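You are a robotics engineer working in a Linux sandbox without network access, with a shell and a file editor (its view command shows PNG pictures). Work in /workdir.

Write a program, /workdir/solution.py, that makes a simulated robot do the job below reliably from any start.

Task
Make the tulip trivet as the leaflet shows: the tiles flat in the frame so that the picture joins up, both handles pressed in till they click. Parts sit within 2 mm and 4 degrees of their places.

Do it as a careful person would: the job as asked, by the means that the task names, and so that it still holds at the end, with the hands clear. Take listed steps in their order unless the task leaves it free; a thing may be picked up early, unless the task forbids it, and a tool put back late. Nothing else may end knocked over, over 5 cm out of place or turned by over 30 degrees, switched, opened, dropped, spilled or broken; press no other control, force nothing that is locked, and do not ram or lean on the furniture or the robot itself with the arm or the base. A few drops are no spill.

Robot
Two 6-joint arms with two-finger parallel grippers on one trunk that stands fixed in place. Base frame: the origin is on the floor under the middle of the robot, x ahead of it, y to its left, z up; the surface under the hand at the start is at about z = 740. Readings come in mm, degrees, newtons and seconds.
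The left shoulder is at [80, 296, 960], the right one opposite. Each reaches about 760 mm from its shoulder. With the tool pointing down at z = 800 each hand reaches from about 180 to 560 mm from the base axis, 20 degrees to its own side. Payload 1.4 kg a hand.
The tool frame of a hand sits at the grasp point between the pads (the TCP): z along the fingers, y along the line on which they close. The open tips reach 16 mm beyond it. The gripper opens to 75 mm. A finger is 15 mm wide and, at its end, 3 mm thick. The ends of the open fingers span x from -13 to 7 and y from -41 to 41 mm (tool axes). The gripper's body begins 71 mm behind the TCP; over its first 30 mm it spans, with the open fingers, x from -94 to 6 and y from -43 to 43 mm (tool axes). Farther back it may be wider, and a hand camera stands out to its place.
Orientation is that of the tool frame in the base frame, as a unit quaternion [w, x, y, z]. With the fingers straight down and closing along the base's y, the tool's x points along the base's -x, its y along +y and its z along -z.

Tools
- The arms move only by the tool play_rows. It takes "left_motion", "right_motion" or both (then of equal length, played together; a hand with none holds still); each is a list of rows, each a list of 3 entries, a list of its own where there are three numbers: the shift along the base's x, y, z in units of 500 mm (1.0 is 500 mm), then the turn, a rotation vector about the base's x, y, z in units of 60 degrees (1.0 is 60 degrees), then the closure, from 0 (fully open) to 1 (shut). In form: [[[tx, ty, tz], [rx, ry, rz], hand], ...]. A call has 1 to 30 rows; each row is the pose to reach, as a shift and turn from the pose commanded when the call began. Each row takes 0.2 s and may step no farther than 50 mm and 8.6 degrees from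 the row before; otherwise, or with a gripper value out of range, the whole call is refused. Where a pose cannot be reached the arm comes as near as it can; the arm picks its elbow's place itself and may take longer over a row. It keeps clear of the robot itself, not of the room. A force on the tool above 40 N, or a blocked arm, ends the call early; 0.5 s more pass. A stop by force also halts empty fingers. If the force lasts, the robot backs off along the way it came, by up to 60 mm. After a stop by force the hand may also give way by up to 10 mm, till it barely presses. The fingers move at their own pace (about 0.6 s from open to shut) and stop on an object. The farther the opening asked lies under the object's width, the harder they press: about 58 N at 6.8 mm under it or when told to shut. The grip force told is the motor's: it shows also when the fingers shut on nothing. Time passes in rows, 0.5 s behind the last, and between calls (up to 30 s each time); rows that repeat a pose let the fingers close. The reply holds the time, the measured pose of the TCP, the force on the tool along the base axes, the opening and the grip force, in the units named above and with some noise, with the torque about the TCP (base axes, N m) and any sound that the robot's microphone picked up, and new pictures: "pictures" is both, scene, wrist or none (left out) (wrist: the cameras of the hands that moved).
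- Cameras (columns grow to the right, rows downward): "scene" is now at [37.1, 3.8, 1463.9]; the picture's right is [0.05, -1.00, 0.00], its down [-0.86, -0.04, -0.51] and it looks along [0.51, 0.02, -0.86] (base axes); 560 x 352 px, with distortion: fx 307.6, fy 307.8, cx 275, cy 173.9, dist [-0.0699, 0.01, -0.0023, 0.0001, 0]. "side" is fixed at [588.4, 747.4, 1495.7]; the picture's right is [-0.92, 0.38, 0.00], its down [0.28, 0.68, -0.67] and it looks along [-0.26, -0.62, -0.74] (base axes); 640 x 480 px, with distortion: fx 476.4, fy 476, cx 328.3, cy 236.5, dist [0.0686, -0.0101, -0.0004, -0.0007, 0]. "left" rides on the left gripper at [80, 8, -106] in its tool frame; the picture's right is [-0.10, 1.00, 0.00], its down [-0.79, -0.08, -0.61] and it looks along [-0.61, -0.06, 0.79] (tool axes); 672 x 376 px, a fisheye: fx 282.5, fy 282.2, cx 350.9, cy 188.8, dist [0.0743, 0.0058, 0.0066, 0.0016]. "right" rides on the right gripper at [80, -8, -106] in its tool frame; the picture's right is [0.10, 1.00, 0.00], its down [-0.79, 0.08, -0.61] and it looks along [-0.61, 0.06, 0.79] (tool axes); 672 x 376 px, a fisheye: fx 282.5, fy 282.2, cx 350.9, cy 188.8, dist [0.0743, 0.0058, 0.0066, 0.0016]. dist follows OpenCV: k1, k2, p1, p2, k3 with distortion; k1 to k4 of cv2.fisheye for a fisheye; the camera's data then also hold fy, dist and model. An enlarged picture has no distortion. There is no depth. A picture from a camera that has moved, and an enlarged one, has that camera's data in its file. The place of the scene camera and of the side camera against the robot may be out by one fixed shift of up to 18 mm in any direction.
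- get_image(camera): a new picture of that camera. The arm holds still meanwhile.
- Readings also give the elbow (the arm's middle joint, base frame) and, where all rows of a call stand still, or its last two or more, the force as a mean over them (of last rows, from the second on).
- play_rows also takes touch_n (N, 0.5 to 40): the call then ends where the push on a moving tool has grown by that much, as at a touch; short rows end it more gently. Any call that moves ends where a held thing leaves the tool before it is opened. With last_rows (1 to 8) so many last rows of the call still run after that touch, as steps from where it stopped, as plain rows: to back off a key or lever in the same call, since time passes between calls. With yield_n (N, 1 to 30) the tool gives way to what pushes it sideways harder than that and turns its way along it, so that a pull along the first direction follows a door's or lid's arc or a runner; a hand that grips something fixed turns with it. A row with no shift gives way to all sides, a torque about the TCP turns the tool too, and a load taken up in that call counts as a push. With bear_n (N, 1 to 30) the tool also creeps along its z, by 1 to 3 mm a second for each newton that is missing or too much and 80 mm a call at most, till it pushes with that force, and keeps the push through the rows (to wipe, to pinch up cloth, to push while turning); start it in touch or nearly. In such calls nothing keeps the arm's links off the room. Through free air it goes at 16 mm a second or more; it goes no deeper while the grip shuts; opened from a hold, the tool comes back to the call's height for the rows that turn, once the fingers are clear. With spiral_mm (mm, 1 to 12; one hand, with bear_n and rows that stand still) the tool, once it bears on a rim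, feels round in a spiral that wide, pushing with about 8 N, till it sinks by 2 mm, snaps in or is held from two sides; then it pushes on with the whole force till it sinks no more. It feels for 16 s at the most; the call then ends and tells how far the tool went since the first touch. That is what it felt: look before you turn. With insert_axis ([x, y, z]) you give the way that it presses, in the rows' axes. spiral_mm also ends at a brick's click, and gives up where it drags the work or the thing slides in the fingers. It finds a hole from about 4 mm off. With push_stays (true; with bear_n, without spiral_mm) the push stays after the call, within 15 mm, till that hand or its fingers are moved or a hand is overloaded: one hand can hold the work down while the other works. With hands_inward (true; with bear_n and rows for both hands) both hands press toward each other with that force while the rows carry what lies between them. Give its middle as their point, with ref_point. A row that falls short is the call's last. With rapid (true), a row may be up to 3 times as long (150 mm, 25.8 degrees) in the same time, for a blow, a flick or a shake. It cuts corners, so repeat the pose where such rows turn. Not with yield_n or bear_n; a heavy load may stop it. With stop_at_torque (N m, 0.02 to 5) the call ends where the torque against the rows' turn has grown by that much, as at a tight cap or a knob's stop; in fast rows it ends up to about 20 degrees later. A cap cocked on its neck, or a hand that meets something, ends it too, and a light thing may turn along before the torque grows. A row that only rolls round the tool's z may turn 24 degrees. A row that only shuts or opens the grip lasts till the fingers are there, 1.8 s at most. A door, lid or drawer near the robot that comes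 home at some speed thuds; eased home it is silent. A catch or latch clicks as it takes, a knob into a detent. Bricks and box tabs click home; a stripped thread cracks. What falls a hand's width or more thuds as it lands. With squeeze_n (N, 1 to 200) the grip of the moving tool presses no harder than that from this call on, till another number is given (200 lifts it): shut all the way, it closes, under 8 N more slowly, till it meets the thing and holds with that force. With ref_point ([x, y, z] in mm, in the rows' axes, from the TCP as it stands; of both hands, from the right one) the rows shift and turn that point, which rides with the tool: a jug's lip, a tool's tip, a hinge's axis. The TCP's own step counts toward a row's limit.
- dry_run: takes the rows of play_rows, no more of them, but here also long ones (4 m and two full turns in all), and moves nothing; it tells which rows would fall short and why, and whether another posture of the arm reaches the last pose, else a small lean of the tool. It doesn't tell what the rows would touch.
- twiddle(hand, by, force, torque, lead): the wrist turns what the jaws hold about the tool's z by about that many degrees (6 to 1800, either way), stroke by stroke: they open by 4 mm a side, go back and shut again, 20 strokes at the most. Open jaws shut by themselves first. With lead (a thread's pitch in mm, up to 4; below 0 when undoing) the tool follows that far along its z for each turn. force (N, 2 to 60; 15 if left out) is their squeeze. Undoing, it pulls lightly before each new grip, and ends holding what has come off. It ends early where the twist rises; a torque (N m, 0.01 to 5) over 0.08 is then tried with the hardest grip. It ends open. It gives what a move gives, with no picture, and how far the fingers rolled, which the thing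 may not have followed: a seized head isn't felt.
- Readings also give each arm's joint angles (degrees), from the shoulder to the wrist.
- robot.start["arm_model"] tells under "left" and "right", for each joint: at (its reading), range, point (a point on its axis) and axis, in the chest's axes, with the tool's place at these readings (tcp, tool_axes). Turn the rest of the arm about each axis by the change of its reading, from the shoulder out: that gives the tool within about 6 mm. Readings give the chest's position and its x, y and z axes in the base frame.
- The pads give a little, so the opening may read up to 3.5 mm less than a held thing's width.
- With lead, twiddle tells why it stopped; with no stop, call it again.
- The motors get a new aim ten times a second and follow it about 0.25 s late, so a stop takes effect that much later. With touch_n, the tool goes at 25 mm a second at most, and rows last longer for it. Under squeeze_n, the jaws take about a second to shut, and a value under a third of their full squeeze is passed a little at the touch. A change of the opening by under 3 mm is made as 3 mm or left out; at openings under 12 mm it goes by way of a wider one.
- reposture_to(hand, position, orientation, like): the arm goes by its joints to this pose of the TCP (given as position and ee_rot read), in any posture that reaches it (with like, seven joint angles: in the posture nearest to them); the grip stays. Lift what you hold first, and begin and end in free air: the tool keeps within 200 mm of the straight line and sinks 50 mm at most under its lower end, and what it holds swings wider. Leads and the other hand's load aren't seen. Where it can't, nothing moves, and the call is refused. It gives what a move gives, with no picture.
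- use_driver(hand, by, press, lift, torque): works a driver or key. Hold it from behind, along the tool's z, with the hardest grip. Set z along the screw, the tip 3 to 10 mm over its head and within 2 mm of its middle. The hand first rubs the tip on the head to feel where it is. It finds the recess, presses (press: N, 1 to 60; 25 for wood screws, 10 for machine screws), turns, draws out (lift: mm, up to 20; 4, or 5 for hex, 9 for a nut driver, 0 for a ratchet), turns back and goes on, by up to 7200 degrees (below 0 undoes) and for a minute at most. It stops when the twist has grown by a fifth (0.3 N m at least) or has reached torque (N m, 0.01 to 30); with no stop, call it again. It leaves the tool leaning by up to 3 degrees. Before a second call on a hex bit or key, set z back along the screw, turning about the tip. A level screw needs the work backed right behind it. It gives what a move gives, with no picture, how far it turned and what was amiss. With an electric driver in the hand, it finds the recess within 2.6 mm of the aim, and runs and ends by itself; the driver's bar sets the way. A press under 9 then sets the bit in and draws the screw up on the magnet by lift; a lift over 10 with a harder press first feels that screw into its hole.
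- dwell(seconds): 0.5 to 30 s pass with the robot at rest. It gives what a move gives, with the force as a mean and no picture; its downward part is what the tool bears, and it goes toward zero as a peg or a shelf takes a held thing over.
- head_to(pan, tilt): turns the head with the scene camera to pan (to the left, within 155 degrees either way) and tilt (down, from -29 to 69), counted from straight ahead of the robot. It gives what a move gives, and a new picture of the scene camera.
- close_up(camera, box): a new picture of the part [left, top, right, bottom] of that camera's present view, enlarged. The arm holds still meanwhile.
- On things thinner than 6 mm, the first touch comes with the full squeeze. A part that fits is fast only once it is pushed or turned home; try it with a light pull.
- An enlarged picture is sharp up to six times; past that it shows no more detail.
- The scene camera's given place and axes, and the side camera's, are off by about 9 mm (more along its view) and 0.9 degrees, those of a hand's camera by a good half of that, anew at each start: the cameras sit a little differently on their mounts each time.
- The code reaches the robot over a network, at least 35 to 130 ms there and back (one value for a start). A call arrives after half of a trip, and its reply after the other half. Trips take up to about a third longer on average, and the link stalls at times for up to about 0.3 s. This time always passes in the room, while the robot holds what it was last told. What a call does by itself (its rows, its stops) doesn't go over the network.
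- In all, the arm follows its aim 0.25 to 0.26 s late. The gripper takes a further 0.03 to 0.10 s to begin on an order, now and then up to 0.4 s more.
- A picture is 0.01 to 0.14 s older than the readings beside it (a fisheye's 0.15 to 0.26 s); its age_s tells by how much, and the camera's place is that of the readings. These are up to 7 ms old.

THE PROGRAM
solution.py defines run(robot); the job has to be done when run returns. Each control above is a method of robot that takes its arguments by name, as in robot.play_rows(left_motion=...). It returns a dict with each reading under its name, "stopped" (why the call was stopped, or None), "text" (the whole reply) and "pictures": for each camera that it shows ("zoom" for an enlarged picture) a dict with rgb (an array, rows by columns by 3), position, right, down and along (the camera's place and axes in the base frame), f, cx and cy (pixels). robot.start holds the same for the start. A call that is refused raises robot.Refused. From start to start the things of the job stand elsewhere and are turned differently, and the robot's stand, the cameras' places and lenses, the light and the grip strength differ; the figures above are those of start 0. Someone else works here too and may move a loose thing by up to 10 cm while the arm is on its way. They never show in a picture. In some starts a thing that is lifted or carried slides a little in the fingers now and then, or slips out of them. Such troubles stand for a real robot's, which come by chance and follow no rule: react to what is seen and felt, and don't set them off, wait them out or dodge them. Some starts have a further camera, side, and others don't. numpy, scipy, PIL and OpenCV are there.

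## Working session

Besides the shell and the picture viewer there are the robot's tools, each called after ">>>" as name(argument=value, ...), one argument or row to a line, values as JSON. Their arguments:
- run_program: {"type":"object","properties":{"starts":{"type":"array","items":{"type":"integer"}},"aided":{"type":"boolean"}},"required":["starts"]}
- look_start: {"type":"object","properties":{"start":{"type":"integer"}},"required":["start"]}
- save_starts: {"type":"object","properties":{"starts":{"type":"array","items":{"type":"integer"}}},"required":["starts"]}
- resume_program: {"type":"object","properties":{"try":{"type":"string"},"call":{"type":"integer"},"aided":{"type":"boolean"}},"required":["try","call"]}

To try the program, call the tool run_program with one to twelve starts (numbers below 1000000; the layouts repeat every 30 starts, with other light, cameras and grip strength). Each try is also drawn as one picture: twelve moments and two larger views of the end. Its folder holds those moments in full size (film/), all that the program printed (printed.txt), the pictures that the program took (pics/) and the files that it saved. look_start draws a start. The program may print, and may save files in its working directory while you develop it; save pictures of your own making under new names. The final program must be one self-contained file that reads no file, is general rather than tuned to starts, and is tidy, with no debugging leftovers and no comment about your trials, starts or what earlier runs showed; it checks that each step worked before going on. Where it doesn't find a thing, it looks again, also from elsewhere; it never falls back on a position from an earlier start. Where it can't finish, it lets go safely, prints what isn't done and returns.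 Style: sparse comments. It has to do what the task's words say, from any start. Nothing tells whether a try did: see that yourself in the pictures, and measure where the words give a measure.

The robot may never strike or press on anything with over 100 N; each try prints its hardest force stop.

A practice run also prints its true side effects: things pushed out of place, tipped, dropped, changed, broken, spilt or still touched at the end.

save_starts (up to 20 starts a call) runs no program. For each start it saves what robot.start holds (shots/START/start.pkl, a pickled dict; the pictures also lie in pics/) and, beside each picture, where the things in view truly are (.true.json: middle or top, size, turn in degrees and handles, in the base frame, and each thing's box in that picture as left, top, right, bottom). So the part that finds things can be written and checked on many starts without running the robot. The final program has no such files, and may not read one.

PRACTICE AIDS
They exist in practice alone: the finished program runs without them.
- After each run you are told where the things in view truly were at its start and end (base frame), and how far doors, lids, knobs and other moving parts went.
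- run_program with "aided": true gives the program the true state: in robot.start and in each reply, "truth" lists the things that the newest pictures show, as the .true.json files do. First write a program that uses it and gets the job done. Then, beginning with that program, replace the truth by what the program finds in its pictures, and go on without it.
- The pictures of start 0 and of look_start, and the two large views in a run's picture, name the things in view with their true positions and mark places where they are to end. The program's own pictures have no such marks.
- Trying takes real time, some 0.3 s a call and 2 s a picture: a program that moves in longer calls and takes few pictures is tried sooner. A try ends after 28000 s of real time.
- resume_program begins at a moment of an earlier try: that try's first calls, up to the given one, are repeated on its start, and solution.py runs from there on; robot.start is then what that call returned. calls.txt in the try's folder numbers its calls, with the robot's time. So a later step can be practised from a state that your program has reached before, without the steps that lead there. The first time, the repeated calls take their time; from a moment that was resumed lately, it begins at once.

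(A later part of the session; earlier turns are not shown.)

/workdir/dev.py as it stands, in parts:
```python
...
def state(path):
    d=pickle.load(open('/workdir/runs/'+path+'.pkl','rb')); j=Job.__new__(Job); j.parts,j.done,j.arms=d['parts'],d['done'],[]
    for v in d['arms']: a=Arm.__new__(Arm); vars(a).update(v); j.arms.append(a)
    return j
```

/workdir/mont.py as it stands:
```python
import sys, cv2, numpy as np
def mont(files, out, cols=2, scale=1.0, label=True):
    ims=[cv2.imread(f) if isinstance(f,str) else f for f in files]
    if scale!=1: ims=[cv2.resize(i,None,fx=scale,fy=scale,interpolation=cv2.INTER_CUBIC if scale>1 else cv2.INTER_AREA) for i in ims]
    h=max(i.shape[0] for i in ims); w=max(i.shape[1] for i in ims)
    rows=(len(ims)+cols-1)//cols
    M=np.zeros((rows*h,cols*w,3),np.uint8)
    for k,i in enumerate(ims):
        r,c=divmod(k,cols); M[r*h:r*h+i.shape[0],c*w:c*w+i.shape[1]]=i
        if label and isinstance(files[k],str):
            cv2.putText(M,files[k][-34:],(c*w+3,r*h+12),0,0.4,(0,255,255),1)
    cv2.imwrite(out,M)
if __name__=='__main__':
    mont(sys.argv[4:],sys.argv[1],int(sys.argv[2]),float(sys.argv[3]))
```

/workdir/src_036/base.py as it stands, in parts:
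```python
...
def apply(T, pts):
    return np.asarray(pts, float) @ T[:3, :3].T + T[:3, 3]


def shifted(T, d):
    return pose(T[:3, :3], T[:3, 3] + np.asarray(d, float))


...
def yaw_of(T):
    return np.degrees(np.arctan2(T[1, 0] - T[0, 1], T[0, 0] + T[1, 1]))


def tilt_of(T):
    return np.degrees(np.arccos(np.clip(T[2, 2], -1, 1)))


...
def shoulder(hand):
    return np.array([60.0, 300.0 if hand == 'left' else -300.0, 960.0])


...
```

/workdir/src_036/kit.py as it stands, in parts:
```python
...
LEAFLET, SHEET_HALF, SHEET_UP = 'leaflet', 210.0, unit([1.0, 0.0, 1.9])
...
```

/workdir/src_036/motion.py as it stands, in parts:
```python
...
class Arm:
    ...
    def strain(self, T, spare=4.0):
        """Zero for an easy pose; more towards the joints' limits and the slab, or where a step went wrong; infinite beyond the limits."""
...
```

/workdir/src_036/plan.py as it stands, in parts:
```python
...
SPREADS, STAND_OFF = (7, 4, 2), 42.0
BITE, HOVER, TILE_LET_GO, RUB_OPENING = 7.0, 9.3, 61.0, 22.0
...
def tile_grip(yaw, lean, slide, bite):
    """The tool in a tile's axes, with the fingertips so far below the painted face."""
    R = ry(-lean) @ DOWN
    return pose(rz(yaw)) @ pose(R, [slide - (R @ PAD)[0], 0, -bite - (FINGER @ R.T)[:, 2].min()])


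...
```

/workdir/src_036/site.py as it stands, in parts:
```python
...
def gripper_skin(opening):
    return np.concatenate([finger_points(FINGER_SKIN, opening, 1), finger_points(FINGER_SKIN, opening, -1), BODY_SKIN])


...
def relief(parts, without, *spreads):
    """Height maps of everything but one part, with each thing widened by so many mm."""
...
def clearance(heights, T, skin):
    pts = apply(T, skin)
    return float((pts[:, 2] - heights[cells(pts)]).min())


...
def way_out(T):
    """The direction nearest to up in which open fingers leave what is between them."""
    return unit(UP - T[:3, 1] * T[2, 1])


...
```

```bash
cd /workdir && cat src/rig.py src/base.py
```

```text
# ---------------------------------------------------------------- the robot: moving and looking

def locate_kit(view, pivot, shift, turn, K=np.eye(4)):
    """Fits the kit in a hand camera's view that may be out by so many mm and degrees; (pose, share, stiffness)."""
    wide = (30, 20, 12, 8, 5, 3, 2, 1.5)

    def better(best, start, reaches):
        return max(best, fit_kit([view], start, reaches, (K, stiffness_of(shift, turn)), pivot), key=lambda fit: fit[1])

    best = better((K, -1.0, None), K, wide[5:])
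    if shift < 1:
        return better(best, K, wide[4:])
    best = better(best, K, wide[3:] if shift < 8 else wide)
    for d in [np.zeros(3)] + list(ring(8) * (3 * shift if shift < 8 else 38)):
        if best[1] < 0.6:
            best = better(best, shifted(K, d), wide[1:])
    rough = best[0]
    for d in ring(6) * 3.0:
        if best[1] < 0.88:
            best = better(best, shifted(rough, d), wide[5:])
    return best


def tile_marks(view, names):
    """Where a view shows seated tiles: (their seats' middle, the shift from there), or None."""
    marks = []
    for name in names:
        T = seat_of(name)
        if np.linalg.norm(T[:3, 3] - view.T[:3, 3]) < 230 and view.sees(view.project(TILE_SKIN[::40], T)).mean() > 0.55:
            M, alike = fit_tile(view, name, T, sure=(5.0, 1.5))
            if alike > 0.8:
                marks.append([T[:3, 3], M[:3, 3] - T[:3, 3]])
    return np.mean(marks, 0) if marks else None


def hide_part(view, name, T):
    if name in TILES:
        hide(view, apply(T, box_corners((-TILE_HALF, -TILE_HALF, -TILE_THICK), (TILE_HALF, TILE_HALF, 0))))
    elif name in HANDLES:
        for corners in [box_corners((-36, -4, -14), (36, 4, 4))] + [box_corners(c - [7, 7, 10], c + [7, 7, 16]) for c in COLLARS]:
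            hide(view, apply(T, corners))


def near(A, B, across, upward):
    shift, turn = gap(A, B)
    return np.abs(shift[:2]).max() + 0.3 * abs(turn[2]) < across and abs(shift[2]) < upward


def fills(name, opening):
    """Whether fingers that are shut this far can have that part between them."""
    return 49 < opening < 54.8 if name in TILES else 2.5 < opening < 11


class Rig:
    """Both arms, the cameras, and where each part was last seen."""

    def __init__(self, robot):
        self.robot = robot
        self.arms = [Arm(hand, robot.start) for hand in HANDS]
        self.parts, self.done = {}, set()
        self.reply, self.heard = robot.start, ''

    def other(self, arm):
        return self.arms[1 - self.arms.index(arm)]

    def play(self, ways, **options):
        """Plays {arm: commanded poses}; a stop or a lost load is a setback."""
        while any(ways.values()):
            ways = {arm: paced(arm.command, poses or [arm.command]) for arm, poses in ways.items()}
            count = max(map(len, ways.values()))
            size = -(-count // -(-count // 30))
            now = {arm: (poses + poses[-1:] * count)[:size] for arm, poses in ways.items()}
            ways = {arm: poses[size:] for arm, poses in ways.items()}
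            self.reply = self.robot.play_rows(pictures='none', **{arm.hand + '_motion': arm.rows(now[arm]) for arm in now}, **options)
            self.heard += str(self.reply.get('heard', ''))
            for arm in self.arms:
                arm.note(self.reply)
                last, short = now.get(arm, [arm.command])[-1], arm.hand + ' hand out of reach' in self.reply['text']
                lost = self.reply['stopped'] or short and np.linalg.norm(gap(arm.read, last)[0]) > 25
                arm.command, arm.adrift = arm.read if lost else last, bool(arm.adrift or short or lost)
            for arm in self.arms:
                if arm.load:
                    self.parts[arm.load] = arm.pose @ arm.hold
                    if not fills(arm.load, arm.opening):
                        name, arm.load = arm.load, None
                        raise Setback('the %s slipped out' % name)
            if self.reply['stopped']:
                raise Stop(self.reply['stopped'])

    def follow(self, arm, way, goal=None):
        arm.parked = False
        self.play({arm: arm.commands(way, goal)})
        if goal is not None:
            shift, turn = gap(goal, arm.pose)
            log('  go', arm.hand, shift, turn, arm.bias, arm.trim[:3], arm.adrift)  #DBG
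            if not arm.adrift and (np.linalg.norm(shift) > 18 or np.linalg.norm(turn) > 7):
                arm.adrift = True
                raise Setback('something holds the %s hand up' % arm.hand)
            arm.arrived(goal)

    def reach(self, arm, goal, within=None, tries=1):
        """A short straight move that ends exactly; it is repeated till the hold's middle is so near, across and upward."""
        middle = arm.hold if arm.load else pose(None, PAD)
        for k in range(tries):
            self.follow(arm, line(arm.pose, arm.before(goal), 0.5), goal)
            if within is None or near(goal @ middle, arm.pose @ middle, *np.multiply(within, 1 + k / tries)):
                break

    def glide(self, arm, goal, pace=0.4):
        self.follow(arm, line(arm.pose, goal, pace))

    def route(self, arm, end, margin=20.0):
        """A way to a pose that passes over everything, and no higher than it has to."""
        heights, = relief(self.parts, arm.load, 10)
        skin = gripper_skin(max(arm.opening, 75 * (1 - arm.closure)))
        if arm.load:
            skin = np.concatenate([skin, apply(arm.hold, skin_of(arm.load)[::7])])
        start, shares, best = arm.pose, np.linspace(0, 1, 31), (np.inf, None)
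        for tuck, cost in ((0, 0), (40, 8), (80, 16), (130, 24), (None, 60)):
            at = arm.arc(start, end, tuck)
            if at is None or cost > best[0]:
                break
            lacks = [(margin - clearance(heights, T, skin), T[2, 3]) for T in map(at, shares)]
            level = max([z + lack for lack, z in lacks if lack > 0], default=TABLE)
            A, B = (shifted(T, max(level - T[2, 3], 0) * UP) for T in (start, end))
            cost += max(A[2, 3] - start[2, 3], B[2, 3] - end[2, 3])
            at = arm.arc(A, B, tuck)
            if at and cost < best[0] and (tuck is None or all(arm.strain(at(s), -1.0) < np.inf for s in shares[2:-2])):
                best = (cost, (A, B, at))
        if best[1] is None:
            arm.mishaps += [q for q in [arm.aim(end)] * 2 if q is not None]
            raise Setback('no way leads there')
        A, B, at = best[1]
        marks = [at(s) for s in shares]
        way = [at(s) for s in eased(30 * max(map(rows_between, marks, marks[1:])))]
        return (line(start, A, 0.5) if A[2, 3] > start[2, 3] else []) + way + (line(B, end, 0.5) if B[2, 3] > end[2, 3] else [])

    def travel(self, arm, goal):
        arm.adrift |= np.linalg.norm(arm.trim[:3]) > 4
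        self.follow(arm, self.route(arm, arm.before(goal)), goal)
        if np.linalg.norm(gap(goal, arm.pose)[0]) > 5:
            self.reach(arm, goal)

    def park(self, *arms):
        ways = {}
        for arm in arms:
            if not arm.parked:
                side = 1 if arm.hand == 'left' else -1
                end = arm.true_pose(arm_joints(arm.hand, pose(rz(40 * side) @ DOWN, [215, 490 * side, 1000])), arm.errors)
                ways[arm] = arm.commands(self.route(arm, end, 30.0))
        if ways:
            self.play(ways)
        for arm in arms:
            arm.parked = True

    def grip(self, arm, opening, **options):
        arm.closure = 1 - opening / 75
        self.play({arm: [arm.command] * 2}, **options)

    def lift(self, arm, height):
        self.glide(arm, shifted(arm.pose, height * (UP if arm.load else way_out(arm.pose))))

    def hand_view(self, arm, box=None):
        if box is None:
            picture = self.robot.get_image(camera=arm.hand)['pictures'][arm.hand]
        else:
            picture = self.robot.close_up(camera=arm.hand, box=[int(v) for v in box])['pictures']['zoom']
        view = View(picture, arm.pose @ arm.mount)
        hide_own_gripper(view, arm.pose, arm.opening)
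        other = self.other(arm)
        if not other.parked:
            hide_gripper(view, other.pose, other.opening)
            hide(view, apply(other.pose, box_corners((-100, -55, -230), (20, 55, -60))))
        return view

    def look(self, arm, shift=4.0, turn=2.0, view=None):
        """A picture from the hand; where it shows the kit, that corrects the arm's model."""
        view = view or self.hand_view(arm)
        bare = view.mask
        for name in self.parts:
            if name not in TILES or name not in self.done:
                hide_part(view, name, self.parts[name])
        marks = tile_marks(view, [name for name in TILES if name in self.done]) if shift < 8 else None
        for name in self.done:
            hide_part(view, name, self.parts[name])
        if marks is None:
            K, share, stiffness = locate_kit(view, arm.pose[:3, 3], shift, turn)
        else:
            K, share, stiffness = locate_kit(view, marks[0], 0.4, turn, pose(None, marks[1]))
            lever = np.eye(6)
            lever[:3, 3:] = np.cross(np.radians(np.eye(3)), marks[0] - arm.pose[:3, 3]).T
            stiffness = lever.T @ stiffness @ lever
        log('  kit', arm.hand, share, gap(arm.pose, inv(K) @ arm.pose), np.sqrt(np.diag(np.linalg.pinv(stiffness))))  #DBG
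        keep('kit', view, K=K, share=share, arm=arm, parts=self.parts)  #DBG
        arm.sees_kit = share > 0.55
        if arm.sees_kit:
            arm.learn(inv(K) @ arm.pose, stiffness)
        view.T, view.mask = arm.pose @ arm.mount, bare
        return view

    def head_views(self, pan, tilt):
        """A whole view and three enlarged ones, placed by the kit; and the robot's base in the kit's axes."""
        whole = View(self.robot.head_to(pan=pan, tilt=tilt)['pictures']['scene'])
        K = search_kit(whole)
        starts = [shifted(K, k * (K[:3, 3] - whole.T[:3, 3])) for k in (0, -0.035, 0.035)]
        K, share, _ = max((fit_kit([whole], S, (8, 4, 2), (S, stiffness_of(50, 0.3))) for S in starts), key=lambda fit: fit[1])
        if share < 0.5:
            return [], None
        views = [whole]
        for y in (-310, 0, 310):
            uv = whole.project(box_corners((-230 if y == 0 else -190, y - 205, 0), (185, y + 205, 0)), K)
            box = np.clip([*uv.min(0), *uv.max(0)], 0, [whole.w, whole.h] * 2).astype(int)
            if min(box[2:] - box[:2]) > 40:
                views.append(View(self.robot.close_up(camera='scene', box=box.tolist())['pictures']['zoom'], whole.T))
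        K, share, _ = fit_kit(views, K, (4, 2, 2))
        eye, sight = whole.T[:3, 3], K[:3, 3] - whole.T[:3, 3]
        for view in views:
            view.T = inv(K) @ view.T
        return views, inv(pose(rz(yaw_of(K)), eye + sight * (BOARD_HEIGHT - eye[2]) / sight[2]))

    def calibrate(self, arm):
        """Finds the hand camera's mount from the fingers, and the arm's errors from three sights of the kit."""
        if arm.calibrated:
            return
        self.park(self.other(arm))
        side = 1 if arm.hand == 'left' else -1
        pivot = apply(arm.base, shoulder(arm.hand))
        mounts, sights, nominal = [], 0, arm.mount
        for x, y, z, yaw, lean, opening in ((-85, 205, 115, -12, 5, 60), (-150, 60, 120, 15, 0, 36), (-70, 110, 105, -70, 18, 75),
                                            (-120, 130, 130, -35, 10, 50), (-110, 170, 120, -20, 10, 68), (-130, 90, 140, -45, 15, 42)):
            goal = pose(rz(side * yaw) @ ry(-lean) @ DOWN, [x, side * y, z])
            for _ in range(12):
                if arm.strain(goal, 12.0) < np.inf:
                    break
                goal = shifted(goal, 12 * unit((pivot - goal[:3, 3]) * [1, 1, 0]))
            arm.closure = 1 - opening / 75
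            self.travel(arm, goal)
            view = self.hand_view(arm)
            if not mounts or max(share for _, share in mounts) < 0.6:
                middle, half = view.c + np.array([0.03, 0.11]) * view.f, 0.46 * view.f
                zoom = self.hand_view(arm, np.clip([*(middle - half), *(middle + half)], 0, [view.w, view.h] * 2))
                zoom.mask = None
                mounts.append(fit_fingers([(zoom, arm.opening)], nominal))
                log('  mount', arm.hand, mounts[-1][1], gap(nominal, mounts[-1][0]))  #DBG
                keep('fingers', zoom, mount=mounts[-1][0], nominal=nominal, arm=arm)  #DBG
                if mounts[-1][1] >= max(share for _, share in mounts):
                    arm.mount, sights = mounts[-1][0], 0
                    arm.forget()
                view.T = arm.pose @ arm.mount
                hide_own_gripper(view, arm.pose, arm.opening)
            self.look(arm, *((10.0, 4.0) if sights else (20.0, 5.0)), view)
            sights += arm.sees_kit
            if sights == 3:
                break
        log('  errors', arm.hand, arm.errors)  #DBG
        if not sights:
            raise Setback('the %s hand does not find the kit' % arm.hand)
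        arm.calibrated = True
"""Makes the tulip trivet: six tiles into the frame in the leaflet's order, then both handles pressed home.

The head camera finds the kit and the parts. The hand cameras correct each arm against the kit and check every step.
"""
import base64
import functools
import itertools
from collections import namedtuple
from contextlib import suppress

import numpy as np
import cv2
from scipy.spatial.transform import Rotation
from scipy.spatial import cKDTree

HANDS = ('left', 'right')
UP = np.array([0.0, 0.0, 1.0])
DOWN = np.diag([-1.0, 1.0, -1.0])


class Setback(Exception):
    """A step did not go as planned; the job looks round again and goes on from there."""


class Stop(Setback):
    """The robot ended a move early."""


# ---------------------------------------------------------------- geometry

def unit(v):
    v = np.asarray(v, float)
    return v / np.linalg.norm(v, axis=-1, keepdims=True)


def rot(vec):
    """Rotation matrix of a rotation vector in degrees."""
    return cv2.Rodrigues(np.radians(np.asarray(vec, float)))[0]


def rotvec(R):
    return np.degrees(Rotation.from_matrix(R[:3, :3]).as_rotvec())


def rx(a):
    return rot([a, 0, 0])


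def ry(a):
    return rot([0, a, 0])


def rz(a):
    return rot([0, 0, a])


def pose(R=None, p=(0, 0, 0)):
    T = np.eye(4)
    if R is not None:
        T[:3, :3] = R
    T[:3, 3] = p
    return T


def inv(T):
    return pose(T[:3, :3].T, -T[:3, :3].T @ T[:3, 3])


def apply(T, pts):
    return np.asarray(pts, float) @ T[:3, :3].T + T[:3, 3]


def shifted(T, d):
    return pose(T[:3, :3], T[:3, 3] + np.asarray(d, float))


def backed(T, distance):
    return shifted(T, -distance * T[:3, 2])


def nudged(T, x):
    """T shifted by x[:3] and turned by x[3:] about its own origin, in outer axes."""
    return pose(rot(x[3:6]) @ T[:3, :3], T[:3, 3] + x[:3])


def gap(A, B):
    """Shift and turn that lead from pose A to pose B."""
    return B[:3, 3] - A[:3, 3], rotvec(B[:3, :3] @ A[:3, :3].T)


def wrap(a):
    return (a + 180.0) % 360.0 - 180.0


def yaw_of(T):
    return np.degrees(np.arctan2(T[1, 0] - T[0, 1], T[0, 0] + T[1, 1]))


def tilt_of(T):
    return np.degrees(np.arccos(np.clip(T[2, 2], -1, 1)))


# ---------------------------------------------------------------- kinematics

UPPER_ARM, FOREARM, FOREARM_BEND = 264.0, np.hypot(245.0, 60.0), np.degrees(np.arctan2(60.0, 245.0))
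WRIST_LINK, WRIST_POINT = 74.0, np.array([-44.0, 0.0, -166.3])
JOINT_LOW = np.array([-90.0, -60.0, 32.0, -78.0, -82.0, -117.0])
JOINT_HIGH = np.array([90.0, 110.0, 142.0, 86.0, 82.0, 117.0])


def shoulder(hand):
    return np.array([60.0, 300.0 if hand == 'left' else -300.0, 960.0])


def arm_joints(hand, T):
    """Swing, shoulder, elbow, wrist pitch, wrist yaw and roll for a tool pose; None beyond reach."""
    w = apply(T, WRIST_POINT) - shoulder(hand)
    swing = np.degrees(np.arctan2(w[1], w[0]))
    R = rz(-swing) @ T[:3, :3]
    side = np.degrees(np.arcsin(np.clip(R[1, 2], -1, 1)))
    lean = np.arctan2(R[0, 2], -R[2, 2])
    r = np.hypot(w[0], w[1]) - 20.0 - WRIST_LINK * np.sin(lean)
    z = w[2] + WRIST_LINK * np.cos(lean)
    d = np.hypot(r, z)
    if not abs(UPPER_ARM - FOREARM) + 1 < d < UPPER_ARM + FOREARM + 15:
        return None
    d = min(d, UPPER_ARM + FOREARM - 0.01)
    inner = np.degrees(np.arccos((UPPER_ARM ** 2 + FOREARM ** 2 - d * d) / (2 * UPPER_ARM * FOREARM)))
    q2 = np.degrees(np.arctan2(r, z) - np.arccos((UPPER_ARM ** 2 + d * d - FOREARM ** 2) / (2 * UPPER_ARM * d)))
    q3 = 180.0 + FOREARM_BEND - inner
    q4 = 180.0 - np.degrees(lean) - q2 - q3
    M = (ry(-np.degrees(lean)) @ rx(side)).T @ R @ DOWN.T
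    return np.array([swing, q2, q3, q4, side, np.degrees(np.arctan2(M[1, 0], M[0, 0]))])


def arm_pose(hand, q):
    lean = 180.0 - q[1] - q[2] - q[3]
    a, b, c = np.radians([q[1], q[1] + q[2] - FOREARM_BEND, lean])
    r = 20.0 + UPPER_ARM * np.sin(a) + FOREARM * np.sin(b) + WRIST_LINK * np.sin(c)
    z = UPPER_ARM * np.cos(a) + FOREARM * np.cos(b) - WRIST_LINK * np.cos(c)
    R = rz(q[0]) @ ry(-lean) @ rx(q[4]) @ rz(q[5]) @ DOWN
    return pose(R, shoulder(hand) + rz(q[0]) @ [r, 0.0, z] - R @ WRIST_POINT)


def read_pose(reply, hand):
    w, x, y, z = reply[hand + '_ee_rot']
    return pose(Rotation.from_quat([x, y, z, w]).as_matrix(), reply[hand + '_position'])
```

```bash
cd /workdir && cat src/site.py | head -5; cat src/tile.py; sed -n 1,60p src/kit.py; cat src/dbg.py; ls runs/038_start27 runs/037_start21 | head -60
```

```text
# ---------------------------------------------------------------- keeping clear

MAP_LOW, MAP_SIZE = np.array([-420, -780]), (840, 1560)


# ---------------------------------------------------------------- seeing tiles
# Tile axes: origin in the middle of the painted face, x to the picture's top, y to its left.

TILES = ('yellow tulip', 'red tulip', 'purple tulip', 'two-leaf', 'stem', 'one-leaf')
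TILE_HALF, TILE_THICK = 27.0, 10.0
CELL = {name: (1 - k // 3 * 2, 1 - k % 3) for k, name in enumerate(TILES)}
FACE_GRID = 0.997 * np.arange(26.5, -27, -1.0)
ARTWORK = cv2.imdecode(np.frombuffer(base64.b64decode(PICTURE), np.uint8), cv2.IMREAD_COLOR)[:, :, ::-1]
FACES = {name: np.log(ARTWORK[k // 3 * 54:k // 3 * 54 + 54, k % 3 * 54:k % 3 * 54 + 54].astype(np.float32) + 14)
         for k, name in enumerate(TILES)}


def seat_of(name):
    """A tile's place in the kit's axes."""
    row, column = CELL[name]
    return pose(None, [row * PITCH / 2, column * PITCH, POCKET_FLOOR + TILE_THICK])


def shows_face(eye, least):
    """Whether a camera, given in a tile's axes, stands high enough over the face to read it."""
    return unit(eye[:3, 3])[2] > least


def detail(image, valid, fine, coarse):
    """Band-pass of the valid part of an image, which takes out light and shade."""
    v = valid.astype(np.float32)

    def smooth(s):
        return cv2.GaussianBlur(image * v[..., None], (0, 0), s, borderType=cv2.BORDER_CONSTANT) / \
            (cv2.GaussianBlur(v, (0, 0), s, borderType=cv2.BORDER_CONSTANT)[..., None] + 1e-4)
    return smooth(fine) - smooth(coarse)


def log_patch(view, T, xs, ys):
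    grid = np.stack([*np.meshgrid(xs, ys, indexing='ij'), np.zeros((len(xs), len(ys)))], -1)
    uv = view.project(grid, T)
    scale = view.f[0] / np.linalg.norm(T[:3, 3] - view.T[:3, 3]) * abs(xs[1] - xs[0])
    rgb = view.sample(uv, round(0.35 * scale * 2) / 2 if scale > 1.5 else 0.0)
    seen = view.sees(uv)
    level = np.percentile(rgb[seen], 80) if seen.any() else 200.0
    return np.log(rgb + 0.07 * level + 1), seen, grid


def fit_tile(view, name, T, bands=((2.0, 9.0), (1.0, 5.0), (0.6, 3.0)), sure=(20.0, 20.0)):
    """Refines a tile's pose on its painted face; gives the pose and how alike the face looks."""
    start, alike = T, 0.0
    inner = np.zeros((54, 54), bool)
    inner[1:-1, 1:-1] = True
    stiff = stiffness_of(*sure)
    for fine, coarse in bands:
        for _ in range(8):
            patch, seen, grid = log_patch(view, T, FACE_GRID, FACE_GRID)
            valid = seen & inner
            eye = apply(inv(T), view.T[:3, 3])
            if valid.mean() < 0.35 or eye[2] < 0.12 * np.linalg.norm(eye):
                return T, 0.0
            got, want = detail(patch, valid, fine, coarse), detail(FACES[name], valid, fine, coarse)
            a, b = got[valid], want[valid]
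            alike = float((a * b).sum() / np.sqrt((a * a).sum() * (b * b).sum() + 1e-9))
            gain = np.sqrt(cv2.GaussianBlur((want ** 2).sum(-1) * valid, (0, 0), 10) /
                           (cv2.GaussianBlur((got ** 2).sum(-1) * valid, (0, 0), 10) + 1e-9))
            got = got * gain[..., None]
            du, dv = (-g[valid] for g in np.gradient((got + want) / 2, axis=(0, 1)))
            p = grid[valid]
            moves = np.stack([np.tile(a, (len(p), 1)) for a in T[:3, :3]] +
                             [np.radians(np.cross(a, p)) for a in T[:3, :3]], 1)
            sight = p - eye
            slide = moves[..., :2] - moves[..., 2:] * (sight[:, :2] / sight[:, 2:])[:, None]
            J = du[..., None] * slide[:, None, :, 0] + dv[..., None] * slide[:, None, :, 1]
            r = (got - want)[valid]
            size = np.linalg.norm(r, axis=1)
            noise = np.percentile(size, 75) + 0.01
            w = 1 / (1 + (size / (2 * noise)) ** 2) / (3 * noise) ** 2 / max(1.0, 2 * fine) ** 2
            Jw = (J * w[:, None, None]).reshape(-1, 6)
            x = -np.linalg.solve(Jw.T @ J.reshape(-1, 6) + stiff, Jw.T @ r.ravel() + stiff @ np.concatenate(gap(start, T)))
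            T = nudged(T, x / max(1.0, np.abs(x).max() / 6))
            if np.abs(x).max() < 0.05 * fine:
                break
    return T, alike


def match_tile(view, names, T, radius, turns, leans):
    """Best rough (likeness, name, pose) among shifts, turns and leans about the pose T."""
    xs = np.arange(round(radius / 2) + 13, -round(radius / 2) - 14, -1) * 2.0
    full = np.ones((27, 27), bool)
    small = {n: detail(cv2.resize(FACES[n], (27, 27), interpolation=cv2.INTER_AREA), full, 0.9, 8.0) for n in names}
    quarters = range(4) if max(turns) - min(turns) > 60 else (0,)
    best = (-1.0, None, T)
    for lean in leans:
        for turn in turns:
            M = pose(rot(lean) @ T[:3, :3] @ rz(turn), T[:3, 3])
            patch, seen, _ = log_patch(view, M, xs, xs)
            patch = detail(patch, seen, 0.9, 12.0) * seen[..., None]
            for n in names:
                for k in quarters:
                    match = cv2.matchTemplate(patch, np.ascontiguousarray(np.rot90(small[n], k)), cv2.TM_CCOEFF_NORMED)
                    _, score, _, (j, i) = cv2.minMaxLoc(np.nan_to_num(match))
                    if score > best[0]:
                        best = (score, n, M @ pose(rz(90 * k), [xs[i + 13], xs[j + 13], 0]))
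    return best


LEVEL = [(0, 0, 0)]
LEANS = [(20 * np.cos(a), 20 * np.sin(a), 0) for a in np.arange(8) * np.pi / 4]
ALL_TURNS = range(0, 90, 10)


def identify_tile(view, names, point, radius=24):
    """(likeness, name, pose) of the tile near a point, whichever way it lies."""
    best = (0.0, None, None)
    for leans in (LEVEL, LEANS[::2], LEANS[1::2], np.multiply(LEANS, 1.7)):
        score, name, T = match_tile(view, names, pose(None, point), radius, ALL_TURNS, leans)
        if score > 0.25:
            T, alike = fit_tile(view, name, T, ((2.0, 9.0), (1.0, 5.0)), ((30.0, 30.0, 2.0), 12.0))
            if alike > best[0] and tilt_of(T) < 50:
                best = (alike, name, T)
        if best[0] > 0.85:
            break
    return best


def peaks(score, count, spacing):
    top = (score == cv2.dilate(score, np.ones((spacing, spacing), np.uint8))) & (score > 0)
    at = np.argwhere(top)
    return at[np.argsort(-score[top])[:count]]


def table_map(views, z, step):
    """The table top from above, pieced together from the views."""
    xs, ys = np.arange(-330, 250, step), np.arange(-620, 620, step)
    image, have = np.zeros((len(xs), len(ys), 3), np.float32), np.zeros((len(xs), len(ys)), bool)
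    for v in sorted(views, key=lambda v: v.f[0]):
        rgb, seen = top_view(v, pose(None, [0, 0, z]), xs, ys)
        image[seen], have = rgb[seen], have | seen
    return image, have, xs, ys


def best_view(views, point):
    """The sharpest view that shows all round a point."""
    corners = point + 32 * np.array([[1, 1, 0], [1, -1, 0], [-1, 1, 0], [-1, -1, 0]])
    return max(views, key=lambda v: (v.sees(v.project(corners)).sum(), v.f[0]))


def find_tiles(views, names):
    """Poses of those of the named tiles that the views show; sought by their tints, and last as pale patches."""
    z = TILE_THICK - 2
    image, have, xs, ys = table_map(views, z, 2.5)
    r, g, b = np.moveaxis(np.log(image + 0.25 * np.median(image[have]) + 1), -1, 0)
    light = cv2.GaussianBlur(g, (0, 0), 6) - np.median(g[have])
    tints = ((TILES[:1], np.minimum(r, g) - b), (TILES[1:2], r - np.maximum(g, b)),
             (TILES[2:3], np.minimum(r + 0.3, b) - g), (TILES[3:], g - np.maximum(r, b)),
             (TILES, cv2.GaussianBlur(b, (0, 0), 5) - cv2.GaussianBlur(b, (0, 0), 16)))
    found = {}
    for group, tint in tints:
        group = [n for n in group if n in names and found.get(n, (0,))[0] <= 0.78]
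        tint = np.clip(tint - np.median(tint[have]) - 0.1, 0, 0.5) * have
        score = cv2.GaussianBlur(tint, (0, 0), 3.5) * np.clip(light + 0.3, 0.05, 1.0)
        for i, j in peaks(score, 14 if group else 0, 15):
            point = np.array([xs[i], ys[j], z])
            if any(np.linalg.norm(T[:2, 3] - point[:2]) < 25 for _, T in found.values()):
                continue
            alike, name, T = identify_tile(best_view(views, point), group, point)
            if alike > max(0.62, found.get(name, (0,))[0]):
                found[name] = (alike, T)
            if all(found.get(n, (0,))[0] > 0.78 for n in group):
                break
    return {n: T for n, (_, T) in found.items()}


# ---------------------------------------------------------------- the kit: board and frame
# All planning is in the kit's axes: origin on the board under the frame's middle, x away from the robot, z up.

BOARD, TABLE, BOARD_HEIGHT = (100.0, 370.0), -13.0, 753.0
FRAME, FRAME_TOP, POCKET_FLOOR, PITCH = (69.0, 127.0), 14.0, 9.0, 58.0
POCKET_HALF, WALL_TOP = 27.6, (27.8, 12.8)
HOLE_X, HOLE_Y = 32.0, 111.0
HOLDER, HOLDERS_AT, HOLDER_TOP = (45.0, 11.0), ((-50.0, 300.0), (-50.0, -305.0)), 12.0


def box_outline(half, eye, z, step, corner, facing, centre=(0, 0)):
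    """Points, tangents and outward directions along those sides of a rectangle that face the eye, or away."""
    pts, dirs, outs = [np.zeros((0, 3))], [np.zeros((0, 3))], [np.zeros((0, 3))]
    for axis, sign in ((0, 1), (0, -1), (1, 1), (1, -1)):
        out, along = sign * np.eye(3)[axis], np.eye(3)[1 - axis]
        n = int(2 * (half[1 - axis] - corner) / step) + 1
        t = np.linspace(-1, 1, n) * (half[1 - axis] - corner)
        p = np.append(centre, z) + out * half[axis] + t[:, None] * along
        sight = eye - p[0]
        if facing == (sight @ out > 0.06 * sight[2]):
            if sight @ out < 0:
                p += 0.5 * (unit(out * sight[2] - UP * (sight @ out)) - out - UP)
            pts.append(p)
            dirs.append(np.tile(along, (n, 1)))
            outs.append(np.tile(out, (n, 1)))
    return np.concatenate(pts), np.concatenate(dirs), np.concatenate(outs)


def hole_outlines(eye):
    """The far rims of the four bores, where the countersink meets the dark."""
    pts, dirs, outs = [], [], []
    for x in (-HOLE_X, HOLE_X):
        for y in (-HOLE_Y, HOLE_Y):
            c = np.array([x, y, FRAME_TOP - 2.0])
            sight = c - eye
            steep = np.hypot(*sight[:2]) < -0.9 * sight[2]
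            a = np.arctan2(sight[1], sight[0]) + np.radians(np.arange(-180, 180, 30) if steep else np.arange(-75, 76, 30))
            out = np.stack([np.cos(a), np.sin(a), 0 * a], 1)
            pts.append(c + 2.5 * out)
            dirs.append(np.cross(UP, out))
            outs.append(out)
    return np.concatenate(pts), np.concatenate(dirs), np.concatenate(outs)


def wall_outlines(eye, focal, offset, z, inward):
    """A line along each pocket wall that faces the eye."""
    pts, dirs, outs = [np.zeros((0, 3))], [np.zeros((0, 3))], [np.zeros((0, 3))]
    for row in (-0.5, 0.5):
        for column in (-1, 0, 1):
            for out in np.array([[1.0, 0, 0], [-1, 0, 0], [0, 1, 0], [0, -1, 0]]):
                along = np.cross(UP, out)
                p = [row * PITCH, column * PITCH, z] + offset * out + np.arange(-21, 22, 6)[:, None] * along
                sight = p - eye
                p = p[4.0 * focal * (sight @ out) / (sight ** 2).sum(1) > 2.0]
                pts.append(p)
                dirs.append(np.tile(along, (len(p), 1)))
                outs.append(np.tile(-out if inward else out, (len(p), 1)))
    return np.concatenate(pts), np.concatenate(dirs), np.concatenate(outs)


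import pickle, time as _time, traceback
_LOG, _KEPT, _T0 = open('log.txt', 'w'), [], _time.time()
def _fmt(x):
    if isinstance(x, (tuple, list)): return ' '.join(map(_fmt, x))
    if isinstance(x, np.ndarray): return '[' + ' '.join('%.1f' % v if abs(v) >= 3 else '%.2f' % v for v in x.ravel()) + ']'
    if isinstance(x, (float, np.floating)): return '%.2f' % x
    return str(x)
def log(*a):
    t = _fmt(a); _LOG.write('%3d %3d %s\n' % (_CALLS[0], len(_KEPT), t)); _LOG.flush()
    if t[:1].isupper() and not t.startswith(('Offset','PRESS')): print(t)
def keep(tag, view, arm=None, **k):
    if not hasattr(view, 'png'): view.png = cv2.imencode('.png', view.rgb.astype(np.uint8))[1]
    _KEPT.append(dict(tag=tag, png=view.png, f=view.f, c=view.c, dist=view.dist, fisheye=view.fisheye, cam=view.T.copy(), mask=None if view.mask is None else np.packbits(view.mask),
        arm=arm and dict(hand=arm.hand, q=arm.q, pose=arm.pose, mount=arm.mount, opening=arm.opening, load=arm.load, base=arm.base, errors=arm.errors), **{n: dict(v) if isinstance(v, dict) else v for n, v in k.items()}))
def dump(job): pickle.dump(dict(arms=[vars(a) for a in job.arms], parts=job.parts, done=job.done), open('state%d.pkl' % _CALLS[0], 'wb'))
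_CALLS = [0]
class _Spy:
    def __init__(s, r): s._r = r
    def __getattr__(s, n):
        f = getattr(s._r, n)
        if n in ('start', 'Refused'): return f
        def g(**k):
            _CALLS[0] += 1; r = f(**k)
            if r.get('stopped') or r.get('heard') or 'short' in r.get('text', ''): log('  reply', n, [l[:200] for l in r['text'].split('\n') if not l.startswith(('left_', 'right_', 'chest', 'head ', 'truth', 'clock', 'left joints', 'right joints', 'stops so'))])
            if r.get('stopped') or 'thud' in str(r.get('heard')): print(' ', _CALLS[0], str(r.get('stopped'))[:90], r.get('heard'))
            return r
        return g
_run = run
def run(robot):
    try: _run(_Spy(robot))
    except Exception: log('Crash', traceback.format_exc()[-700:])
    finally:
        log('End: calls', _CALLS[0], 'real', round(_time.time() - _T0), 'cpu', round(_time.process_time())); pickle.dump(_KEPT, open('kept.pkl', 'wb'))
runs/037_start21:
calls.txt
film
film.png
pics
printed.txt
solution.py

runs/038_start27:
calls.txt
film
film.png
kept.pkl
log.txt
pics
printed.txt
solution.py
state128.pkl
state138.pkl
state148.pkl
state158.pkl
state168.pkl
state178.pkl
state188.pkl
state66.pkl
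```

```bash
cd /workdir && cat runs/037_start21/printed.txt; cat runs/037_start27/printed.txt | head -40; sed -n 60,140p src/kit.py
```

```text
Setback: the stem slipped out
Setback: the purple tulip is not where it was
Setback: the purple tulip is out of reach
Setback: the purple tulip is out of reach
Setback: the purple tulip is out of reach
Setback: the purple tulip is not where it was
Setback: the purple tulip is out of reach
Setback: the purple tulip is out of reach
Setback: the purple tulip is not where it was
Setback: the purple tulip is not where it was
Setback: the purple tulip is out of reach
Setback: the purple tulip is not where it was
Setback: no grip reaches the purple tulip
solution.py:33: RuntimeWarning: invalid value encountered in divide
  return v / np.linalg.norm(v, axis=-1, keepdims=True)
Setback: the first handle slipped out
The trivet is made.
Setback: no grip reaches the stem
Setback: no grip reaches the stem
Setback: no grip reaches the stem
Setback: no grip reaches the stem
Setback: no grip reaches the stem
Setback: no grip reaches the stem
Setback: no grip reaches the stem
Setback: no grip reaches the stem
Setback: no grip reaches the stem
Setback: no grip reaches the stem
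Setback: no grip reaches the stem
Setback: no grip reaches the stem
Setback: no grip reaches the stem
Setback: no grip reaches the stem
Setback: no grip reaches the stem
Setback: no grip reaches the stem
Setback: no grip reaches the stem
Setback: no grip reaches the stem
Setback: no grip reaches the stem
Setback: no grip reaches the stem
Setback: no grip reaches the stem
Setback: no grip reaches the stem
Setback: no grip reaches the stem
Setback: no grip reaches the stem
Setback: no grip reaches the stem
Setback: no grip reaches the stem
Setback: no grip reaches the stem
Setback: no grip reaches the stem
Setback: no grip reaches the stem
Setback: no grip reaches the stem
Not done: stem, two-leaf, one-leaf, first handle, second handle
    return np.concatenate(pts), np.concatenate(dirs), np.concatenate(outs)


def kit_terms(view, K, reach):
    eye = apply(inv(K), view.T[:3, 3])
    parts = [(box_outline(FRAME, eye, FRAME_TOP - 1.0, 3.0, 21.0, False), onto_board, 1.0, 2.0),
             (box_outline(BOARD, eye, -0.5, 8.0, 4.0, False), off_board, 0.5, 2.0)]
    if reach > 3:
        parts += [(wall_outlines(eye, view.f[0], POCKET_HALF, POCKET_FLOOR + 2.3, True), dark_line, 1.0, 2.0),
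                  (box_outline(FRAME, eye, FRAME_TOP / 2, 3.0, 21.0, True), onto_board, 0.4 if reach > 6 else 0.02, 2.0),
                  (box_outline(BOARD, eye, TABLE / 2, 8.0, 4.0, True), off_board, 0.4 if reach > 6 else 0.02, 2.0)]
    else:
        parts += [(box_outline(FRAME, eye, 0.0, 3.0, 21.0, True), rising, 0.5, 2.0),
                  (box_outline(np.subtract(FRAME, 0.45), eye, FRAME_TOP - 0.7, 3.0, 21.0, True), changing, 0.5, 2.0),
                  (box_outline(BOARD, eye, -0.5, 8.0, 4.0, True), falling, 0.3, 2.0),
                  (wall_outlines(eye, view.f[0], POCKET_HALF, POCKET_FLOOR, True), rising, 0.6, 2.0),
                  (wall_outlines(eye, view.f[0], *WALL_TOP, False), rising, 0.6, 2.0),
                  (hole_outlines(eye), rising, 1.0, 0.3)]
    terms, count = [], 0.0
    for (pts, dirs, outs), slope, worth, spread in parts:
        seen = view.sees(view.project(pts, K), 4)
        if spread < 1:
            seen &= np.linalg.norm(pts - eye, axis=1) < 0.8 * view.f[0]
        if seen.any():
            uv, nor, strength = find_edges(view, K, pts[seen], dirs[seen], outs[seen], reach, slope, spread)
            terms.append((view, pts[seen], uv, nor, worth * np.clip(strength / 0.06 - 0.3, 0, 1)))
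            count += worth * seen.sum()
    return terms, count


def fit_kit(views, K, reaches, prior=None, pivot=(0, 0, 0)):
    """The kit's pose as the views show it, the share of its edges found, and the fit's stiffness."""
    for reach in reaches:
        found = [kit_terms(v, K, reach) for v in views]
        terms = [t for f in found for t in f[0]]
        if not terms:
            return K, 0.0, np.zeros((6, 6))
        K, misfit, H = settle(K, terms, max(0.5, reach / 3), prior, pivot)
    weight = np.concatenate([t[4] for t in terms])
    return K, (weight * (np.abs(misfit) < 1.0)).sum() / sum(f[1] for f in found), H


def top_view(view, T, xs, ys):
    """The plane z = 0 of T as seen from above, rows along xs and columns along ys."""
    grid = np.stack([*np.meshgrid(xs, ys, indexing='ij'), np.zeros((len(xs), len(ys)))], -1)
    uv = view.project(grid, T)
    return view.sample(uv), view.sees(uv)


def search_kit(view):
    """The kit's rough pose in the base frame: a light board with a dark frame in its middle."""
    step = 4.0
    x, y = np.meshgrid(np.arange(-124, 125, step), np.arange(-392, 393, step), indexing='ij')
    board = (np.abs(x) < BOARD[0]) & (np.abs(y) < BOARD[1])
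    frame = (np.abs(x) < FRAME[0]) & (np.abs(y) < FRAME[1])
    pattern = (board & ~frame).astype(np.float32)
    xs, ys = np.arange(-380, 381, step), np.arange(-760, 761, step)
    best = (0.0, None)
    for yaw in range(-30, 31, 3):
        T = pose(rz(yaw), [480, 0, BOARD_HEIGHT])
        match = cv2.matchTemplate(np.log(brightness(top_view(view, T, xs, ys)[0])), pattern, cv2.TM_CCOEFF_NORMED)
        _, score, _, (j, i) = cv2.minMaxLoc(match)
        if score > best[0]:
            best = (score, T @ pose(None, [xs[i] - x[0, 0], ys[j] - y[0, 0], 0]))
    return best[1]


LEAFLET, SHEET_HALF, SHEET_UP = 'leaflet', 210.0, unit([1.0, 0.0, 1.9])


def find_leaflet(view):
    """The pose of the middle of the leaflet's foot: a pale sheet that leans back behind the board."""
    foot, side = np.linspace(-200, 200, 21)[:, None] * [0, 1, 0], np.arange(15, 120, 15)[:, None] * SHEET_UP
    inside, outside = (np.concatenate([foot + (SHEET_UP * d if d > 0 else [d, 0, 0]), side + [0, SHEET_HALF - d, 0],
                                       side - [0, SHEET_HALF - d, 0]]) for d in (5, -7))
    places = np.stack(np.meshgrid(np.arange(110, 260, 4), np.arange(-220, 221, 5), [TABLE]), -1).reshape(-1, 1, 3)
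    best = (-np.inf, None)
    for yaw in range(-16, 17, 2):
        a, b = (np.log(view.sample(view.project(places + pts @ rz(-yaw)), 1.0).min(-1) + 10).mean(1) for pts in (inside, outside))
        best = max(best, ((a - b).max(), pose(rz(yaw), places[np.argmax(a - b), 0])), key=lambda fit: fit[0])
    return best[1]
```

```bash
cd /workdir && cat > t_27.py <<'E'
exec(open('dev.py').read())
j=state('038_start27/state128')
name='stem'; T=j.parts[name]
print(T, tilt_of(T), yaw_of(T)); print('leaflet', j.parts[LEAFLET][:3,3], yaw_of(j.parts[LEAFLET]))
for n,P in j.parts.items(): print(n, P[:3,3], round(tilt_of(P)), n in j.done)
maps=relief(j.parts,name,*SPREADS)
for a in j.arms: print(a.hand, 'shoulder', apply(a.base, shoulder(a.hand)), len(a.mishaps))
for yaw in range(0,360,90):
  for lean in range(-60,81,10):
    row=[]
    for slide in (0,8,-8,16,-16):
        G=T@tile_grip(yaw,lean,slide,BITE)
        for a in j.arms:
            s=a.strain(G); s2=a.strain(shifted(G,STAND_OFF*way_out(G)),1.0)
            if s<np.inf:
                row.append((slide,a.hand[0],round(s,1),round(s2,1),[round(min(clearance(m,shifted(G,d*way_out(G)),gripper_skin(60)) for d in (0,7,18)),1) for m in maps]))
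    if row: print(yaw,lean,round(180-tilt_of(T@tile_grip(yaw,lean,0,BITE))),row)
E
python3 t_27.py
```

```text
[[  -0.91   -0.01    0.42  106.19]
 [   0.01   -1.     -0.   -166.44]
 [   0.42    0.      0.91    9.9 ]
 [   0.      0.      0.      1.  ]] 24.734740761259058 179.55589300362342
leaflet [178.  40. -13.] -6.000000000000001
red tulip [29.  0. 19.] 0 True
yellow tulip [29. 58. 19.] 0 True
purple tulip [ 29. -58.  19.] 0 True
one-leaf [ 45.32 205.53   9.07] 1 False
two-leaf [ -84.9  -205.14    9.92] 0 False
stem [ 106.19 -166.44    9.9 ] 25 False
first handle [-89.43 363.38   2.15] 98 False
second handle [-106.76 -352.08    3.91] 80 False
leaflet [178.  40. -13.] 0 False
left shoulder [-478.34  232.86  207.  ] 1
right shoulder [-477.17 -367.14  207.  ] 0
180 60 35 [(0, 'r', np.float64(0.1), np.float64(0.3), [3.9, 3.9, 3.9]), (8, 'r', np.float64(0.5), np.float64(0.8), [4.1, 7.8, 7.8]), (-8, 'r', np.float64(0.0), np.float64(0.1), [7.2, 7.2, 7.2]), (16, 'r', np.float64(1.1), np.float64(1.7), [4.5, 4.5, 4.5]), (-16, 'r', np.float64(0.0), np.float64(0.0), [5.1, 9.6, 10.6])]
180 70 45 [(0, 'r', np.float64(0.0), np.float64(0.0), [-15.0, -15.0, -15.0]), (8, 'r', np.float64(0.0), np.float64(0.0), [-18.4, -18.4, -18.4]), (-8, 'r', np.float64(0.0), np.float64(0.0), [-11.7, -11.7, -11.7]), (16, 'r', np.float64(0.0), np.float64(0.0), [-21.7, -21.7, -21.7]), (-16, 'r', np.float64(0.0), np.float64(0.0), [-8.4, -8.4, -8.4])]
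180 80 55 [(0, 'r', np.float64(0.0), np.float64(0.0), [-41.1, -41.1, -41.1]), (8, 'r', np.float64(0.0), np.float64(0.0), [-44.5, -44.5, -44.5]), (-8, 'r', np.float64(0.0), np.float64(0.0), [-37.8, -37.8, -37.8]), (16, 'r', np.float64(0.0), np.float64(0.0), [-47.8, -47.8, -47.8]), (-16, 'r', np.float64(0.0), np.float64(0.0), [-34.4, -34.4, -34.4])]
```

```bash
cd /workdir && sed -n 1,400p runs/038_start27/log.txt | grep -v '  go \|  kit \|mount\|errors' | cut -c1-220 | sed -n 1,70p
```

```text
  5   0   base [-37.8 -67.3 0.00] [0.00 0.00 0.11]
  5   0 survey {'yellow': ([29.0, -345.0, 9.0], 0), 'red tu': ([-1.0, 378.0, 7.0], 24), 'purple': ([101.0, 376.0, 7.0], 21), 'one-le': ([45.0, 205.0, 9.0], 1), 'two-le': ([-85.0, -205.0, 10.0], 0), 'stem': ([106.0, -166.
 21   8 plan red tulip left 4.44 67.00 lean 5.77 [0.00 0.00 -1.81] False
 24  10   spot red tulip 0.95 [2.24 2.32 -3.1] [1.33 -0.07 0.21]
 24  10 plan red tulip left 3.59 67.00 lean 7.09 [8.0 0.00 -1.81] False
 26  12   spot red tulip 0.94 [1.02 0.43 -0.01] [-0.12 0.07 0.25]
 26  12   at grip [0.08 0.85 -1.32] [0.13 -0.10 0.03]
 28  14   spot red tulip 0.94 [0.05 -0.08 0.09] [-0.13 -0.04 -0.07]
 28  14   at grip [-0.49 -0.35 -0.73] [0.07 0.13 -0.02]
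 29  14   gripped 53.10 20.70
 32  16   spot red tulip 0.87 [0.01 0.45 0.29] [0.17 -0.29 -0.09]
 35  18   spot red tulip 0.86 [-0.14 0.01 0.06] [-0.22 0.15 0.04]
 35  18   at hover [-0.62 0.75 -0.42] [-0.36 0.33 0.14] [-24.9 57.0 66.2 31.8 10.8 20.8]
 38  20   spot red tulip 0.95 [0.47 -0.41 -0.43] [0.05 -0.03 -0.65]
 38  20 seat red tulip left 0 [-0.62 0.75 -0.42] -> [0.00 0.00 0.00] [0.00 0.00 0.00] True
 38  20 plan yellow tulip right 5.16 67.00 lean 10.46 [0.00 0.00 -3.6] True
 42  22   spot yellow tulip 0.94 [-0.79 0.12 1.08] [0.06 0.75 -0.06]
 42  22 plan yellow tulip right 4.19 67.00 lean 9.70 [0.00 0.00 -3.6] True
 44  24   spot yellow tulip 0.92 [0.40 0.04 -0.31] [0.28 -0.22 0.44]
 44  24   at grip [-2.61 -0.65 -1.97] [-0.10 0.85 -0.42]
 48  26   spot yellow tulip 0.91 [0.10 -0.11 -0.13] [0.12 -0.06 0.07]
 48  26   at grip [-0.93 0.48 -2.20] [-0.29 0.40 0.21]
 51  28   spot yellow tulip 0.92 [-0.44 -0.01 -0.08] [-0.01 0.10 -0.03]
 51  28   at grip [-0.08 0.03 -0.55] [0.02 0.02 -0.08]
 52  28   gripped 53.40 25.80
 55  30   spot yellow tulip 0.90 [0.30 0.35 0.29] [-0.10 -0.08 0.15]
 58  30 plan yellow tulip left 2.14 67.00 lean 20.00 [0.00 0.00 -2.64] False
 62  32   spot yellow tulip 0.95 [6.0 2.90 -1.05] [-0.19 0.20 0.38]
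 62  32 plan yellow tulip left 1.20 67.00 lean 20.26 [0.00 0.00 -2.64] False
 64  34   spot yellow tulip 0.90 [0.02 -0.03 -0.17] [0.15 -0.14 -0.01]
 64  34   at grip [0.25 0.48 -0.04] [-0.16 -0.36 -0.10]
 65  34   gripped 53.10 21.00
 66  34   reply play_rows stopped in row 17 (left hand): the held thing left the tool; the commanded pose is now the measured one
 66  34 setback: the yellow tulip slipped out
 73  34   base [0.07 -0.37 0.00] [0.00 0.00 0.05]
 73  34 survey {'yellow': ([-110.0, -41.0, 8.0], 23), 'purple': ([101.0, 376.0, 7.0], 20), 'one-le': ([45.0, 206.0, 9.0], 1), 'two-le': ([-85.0, -205.0, 10.0], 0), 'stem': ([106.0, -166.0, 10.0], 25), 'first ': ([-89.0, 
 73  34 plan yellow tulip left 3.37 60.00 lean 29.34 [0.00 0.00 -2.64] False
 76  36   spot yellow tulip 0.94 [0.56 0.67 -0.56] [-0.85 -1.94 -0.41]
 76  36 plan yellow tulip left 3.34 67.00 lean 14.68 [0.00 0.00 -4.6] False
 78  38   spot yellow tulip 0.97 [0.60 -1.07 -0.97] [-0.61 -0.18 -0.44]
 78  38 plan yellow tulip left 3.34 67.00 lean 14.87 [0.00 0.00 -4.6] False
 80  40   spot yellow tulip 0.97 [-0.01 -0.17 -0.25] [0.72 0.17 0.50]
 80  40   at grip [0.44 0.82 -0.45] [-0.82 -0.26 -0.33]
 81  40   gripped 53.40 21.00
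 85  42   spot yellow tulip 0.93 [-1.07 -0.35 0.13] [-0.58 -0.05 -0.15]
 87  44   spot yellow tulip 0.93 [0.01 0.01 -0.01] [0.09 0.09 0.02]
 87  44   at hover [0.13 0.86 0.89] [0.28 -0.07 -0.08] [-9.7 66.3 48.1 65.3 -9.8 98.4]
 90  46   spot yellow tulip 0.91 [-0.09 -0.69 0.98] [-0.38 -0.27 0.04]
 90  46 seat yellow tulip left 0 [0.13 0.86 0.89] -> [0.00 0.00 0.00] [0.00 0.00 0.00] True
 90  46 plan purple tulip left 12.48 67.00 lean 33.50 [0.00 0.00 -1.15] True
 92  48   spot purple tulip 0.96 [-0.57 -0.56 0.85] [0.21 0.41 0.12]
 92  48 plan purple tulip left 11.52 67.00 lean 33.11 [0.00 0.00 -1.15] True
 94  49   at grip [-1.02 -0.24 0.43] [-0.32 0.11 -0.09]
 95  49   gripped 53.10 21.60
101  50 plan purple tulip left 3.39 67.00 lean 30.00 [0.00 0.00 -1.81] False
103  52   spot purple tulip 0.97 [0.08 1.14 0.08] [0.11 -0.01 -0.35]
103  52 plan purple tulip left 3.12 67.00 lean 30.07 [0.00 0.00 -1.81] False
105  54   spot purple tulip 0.92 [-0.15 -0.35 0.01] [-0.07 0.07 0.16]
105  54   at grip [1.50 0.32 1.44] [0.10 -0.06 -0.01]
107  56   spot purple tulip 0.92 [0.32 -0.21 0.04] [-0.01 0.08 -0.02]
107  56   at grip [0.57 -0.04 0.30] [-0.03 0.05 -0.04]
108  56   gripped 53.10 21.20
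112  58   spot purple tulip 0.87 [0.42 -0.19 0.02] [0.31 0.05 0.34]
120  60   spot purple tulip 0.86 [0.33 -0.05 -0.13] [-0.39 -0.27 -0.04]
120  60   at hover [0.11 0.80 -0.40] [-0.44 -0.06 -0.19] [-30.9 62.8 54.2 38.9 13.3 26.1]
123  62   spot purple tulip 0.96 [0.45 0.56 -0.46] [-0.18 0.10 -0.26]
123  62 seat purple tulip left 0 [0.11 0.80 -0.40] -> [0.00 0.00 0.00] [0.00 0.00 0.00] True
128  63 Room for stem [106.2 -166.4 9.9]
128  63 setback: no grip reaches the stem
135  63   base [-0.01 -0.40 0.00] [0.00 0.00 0.05]
```

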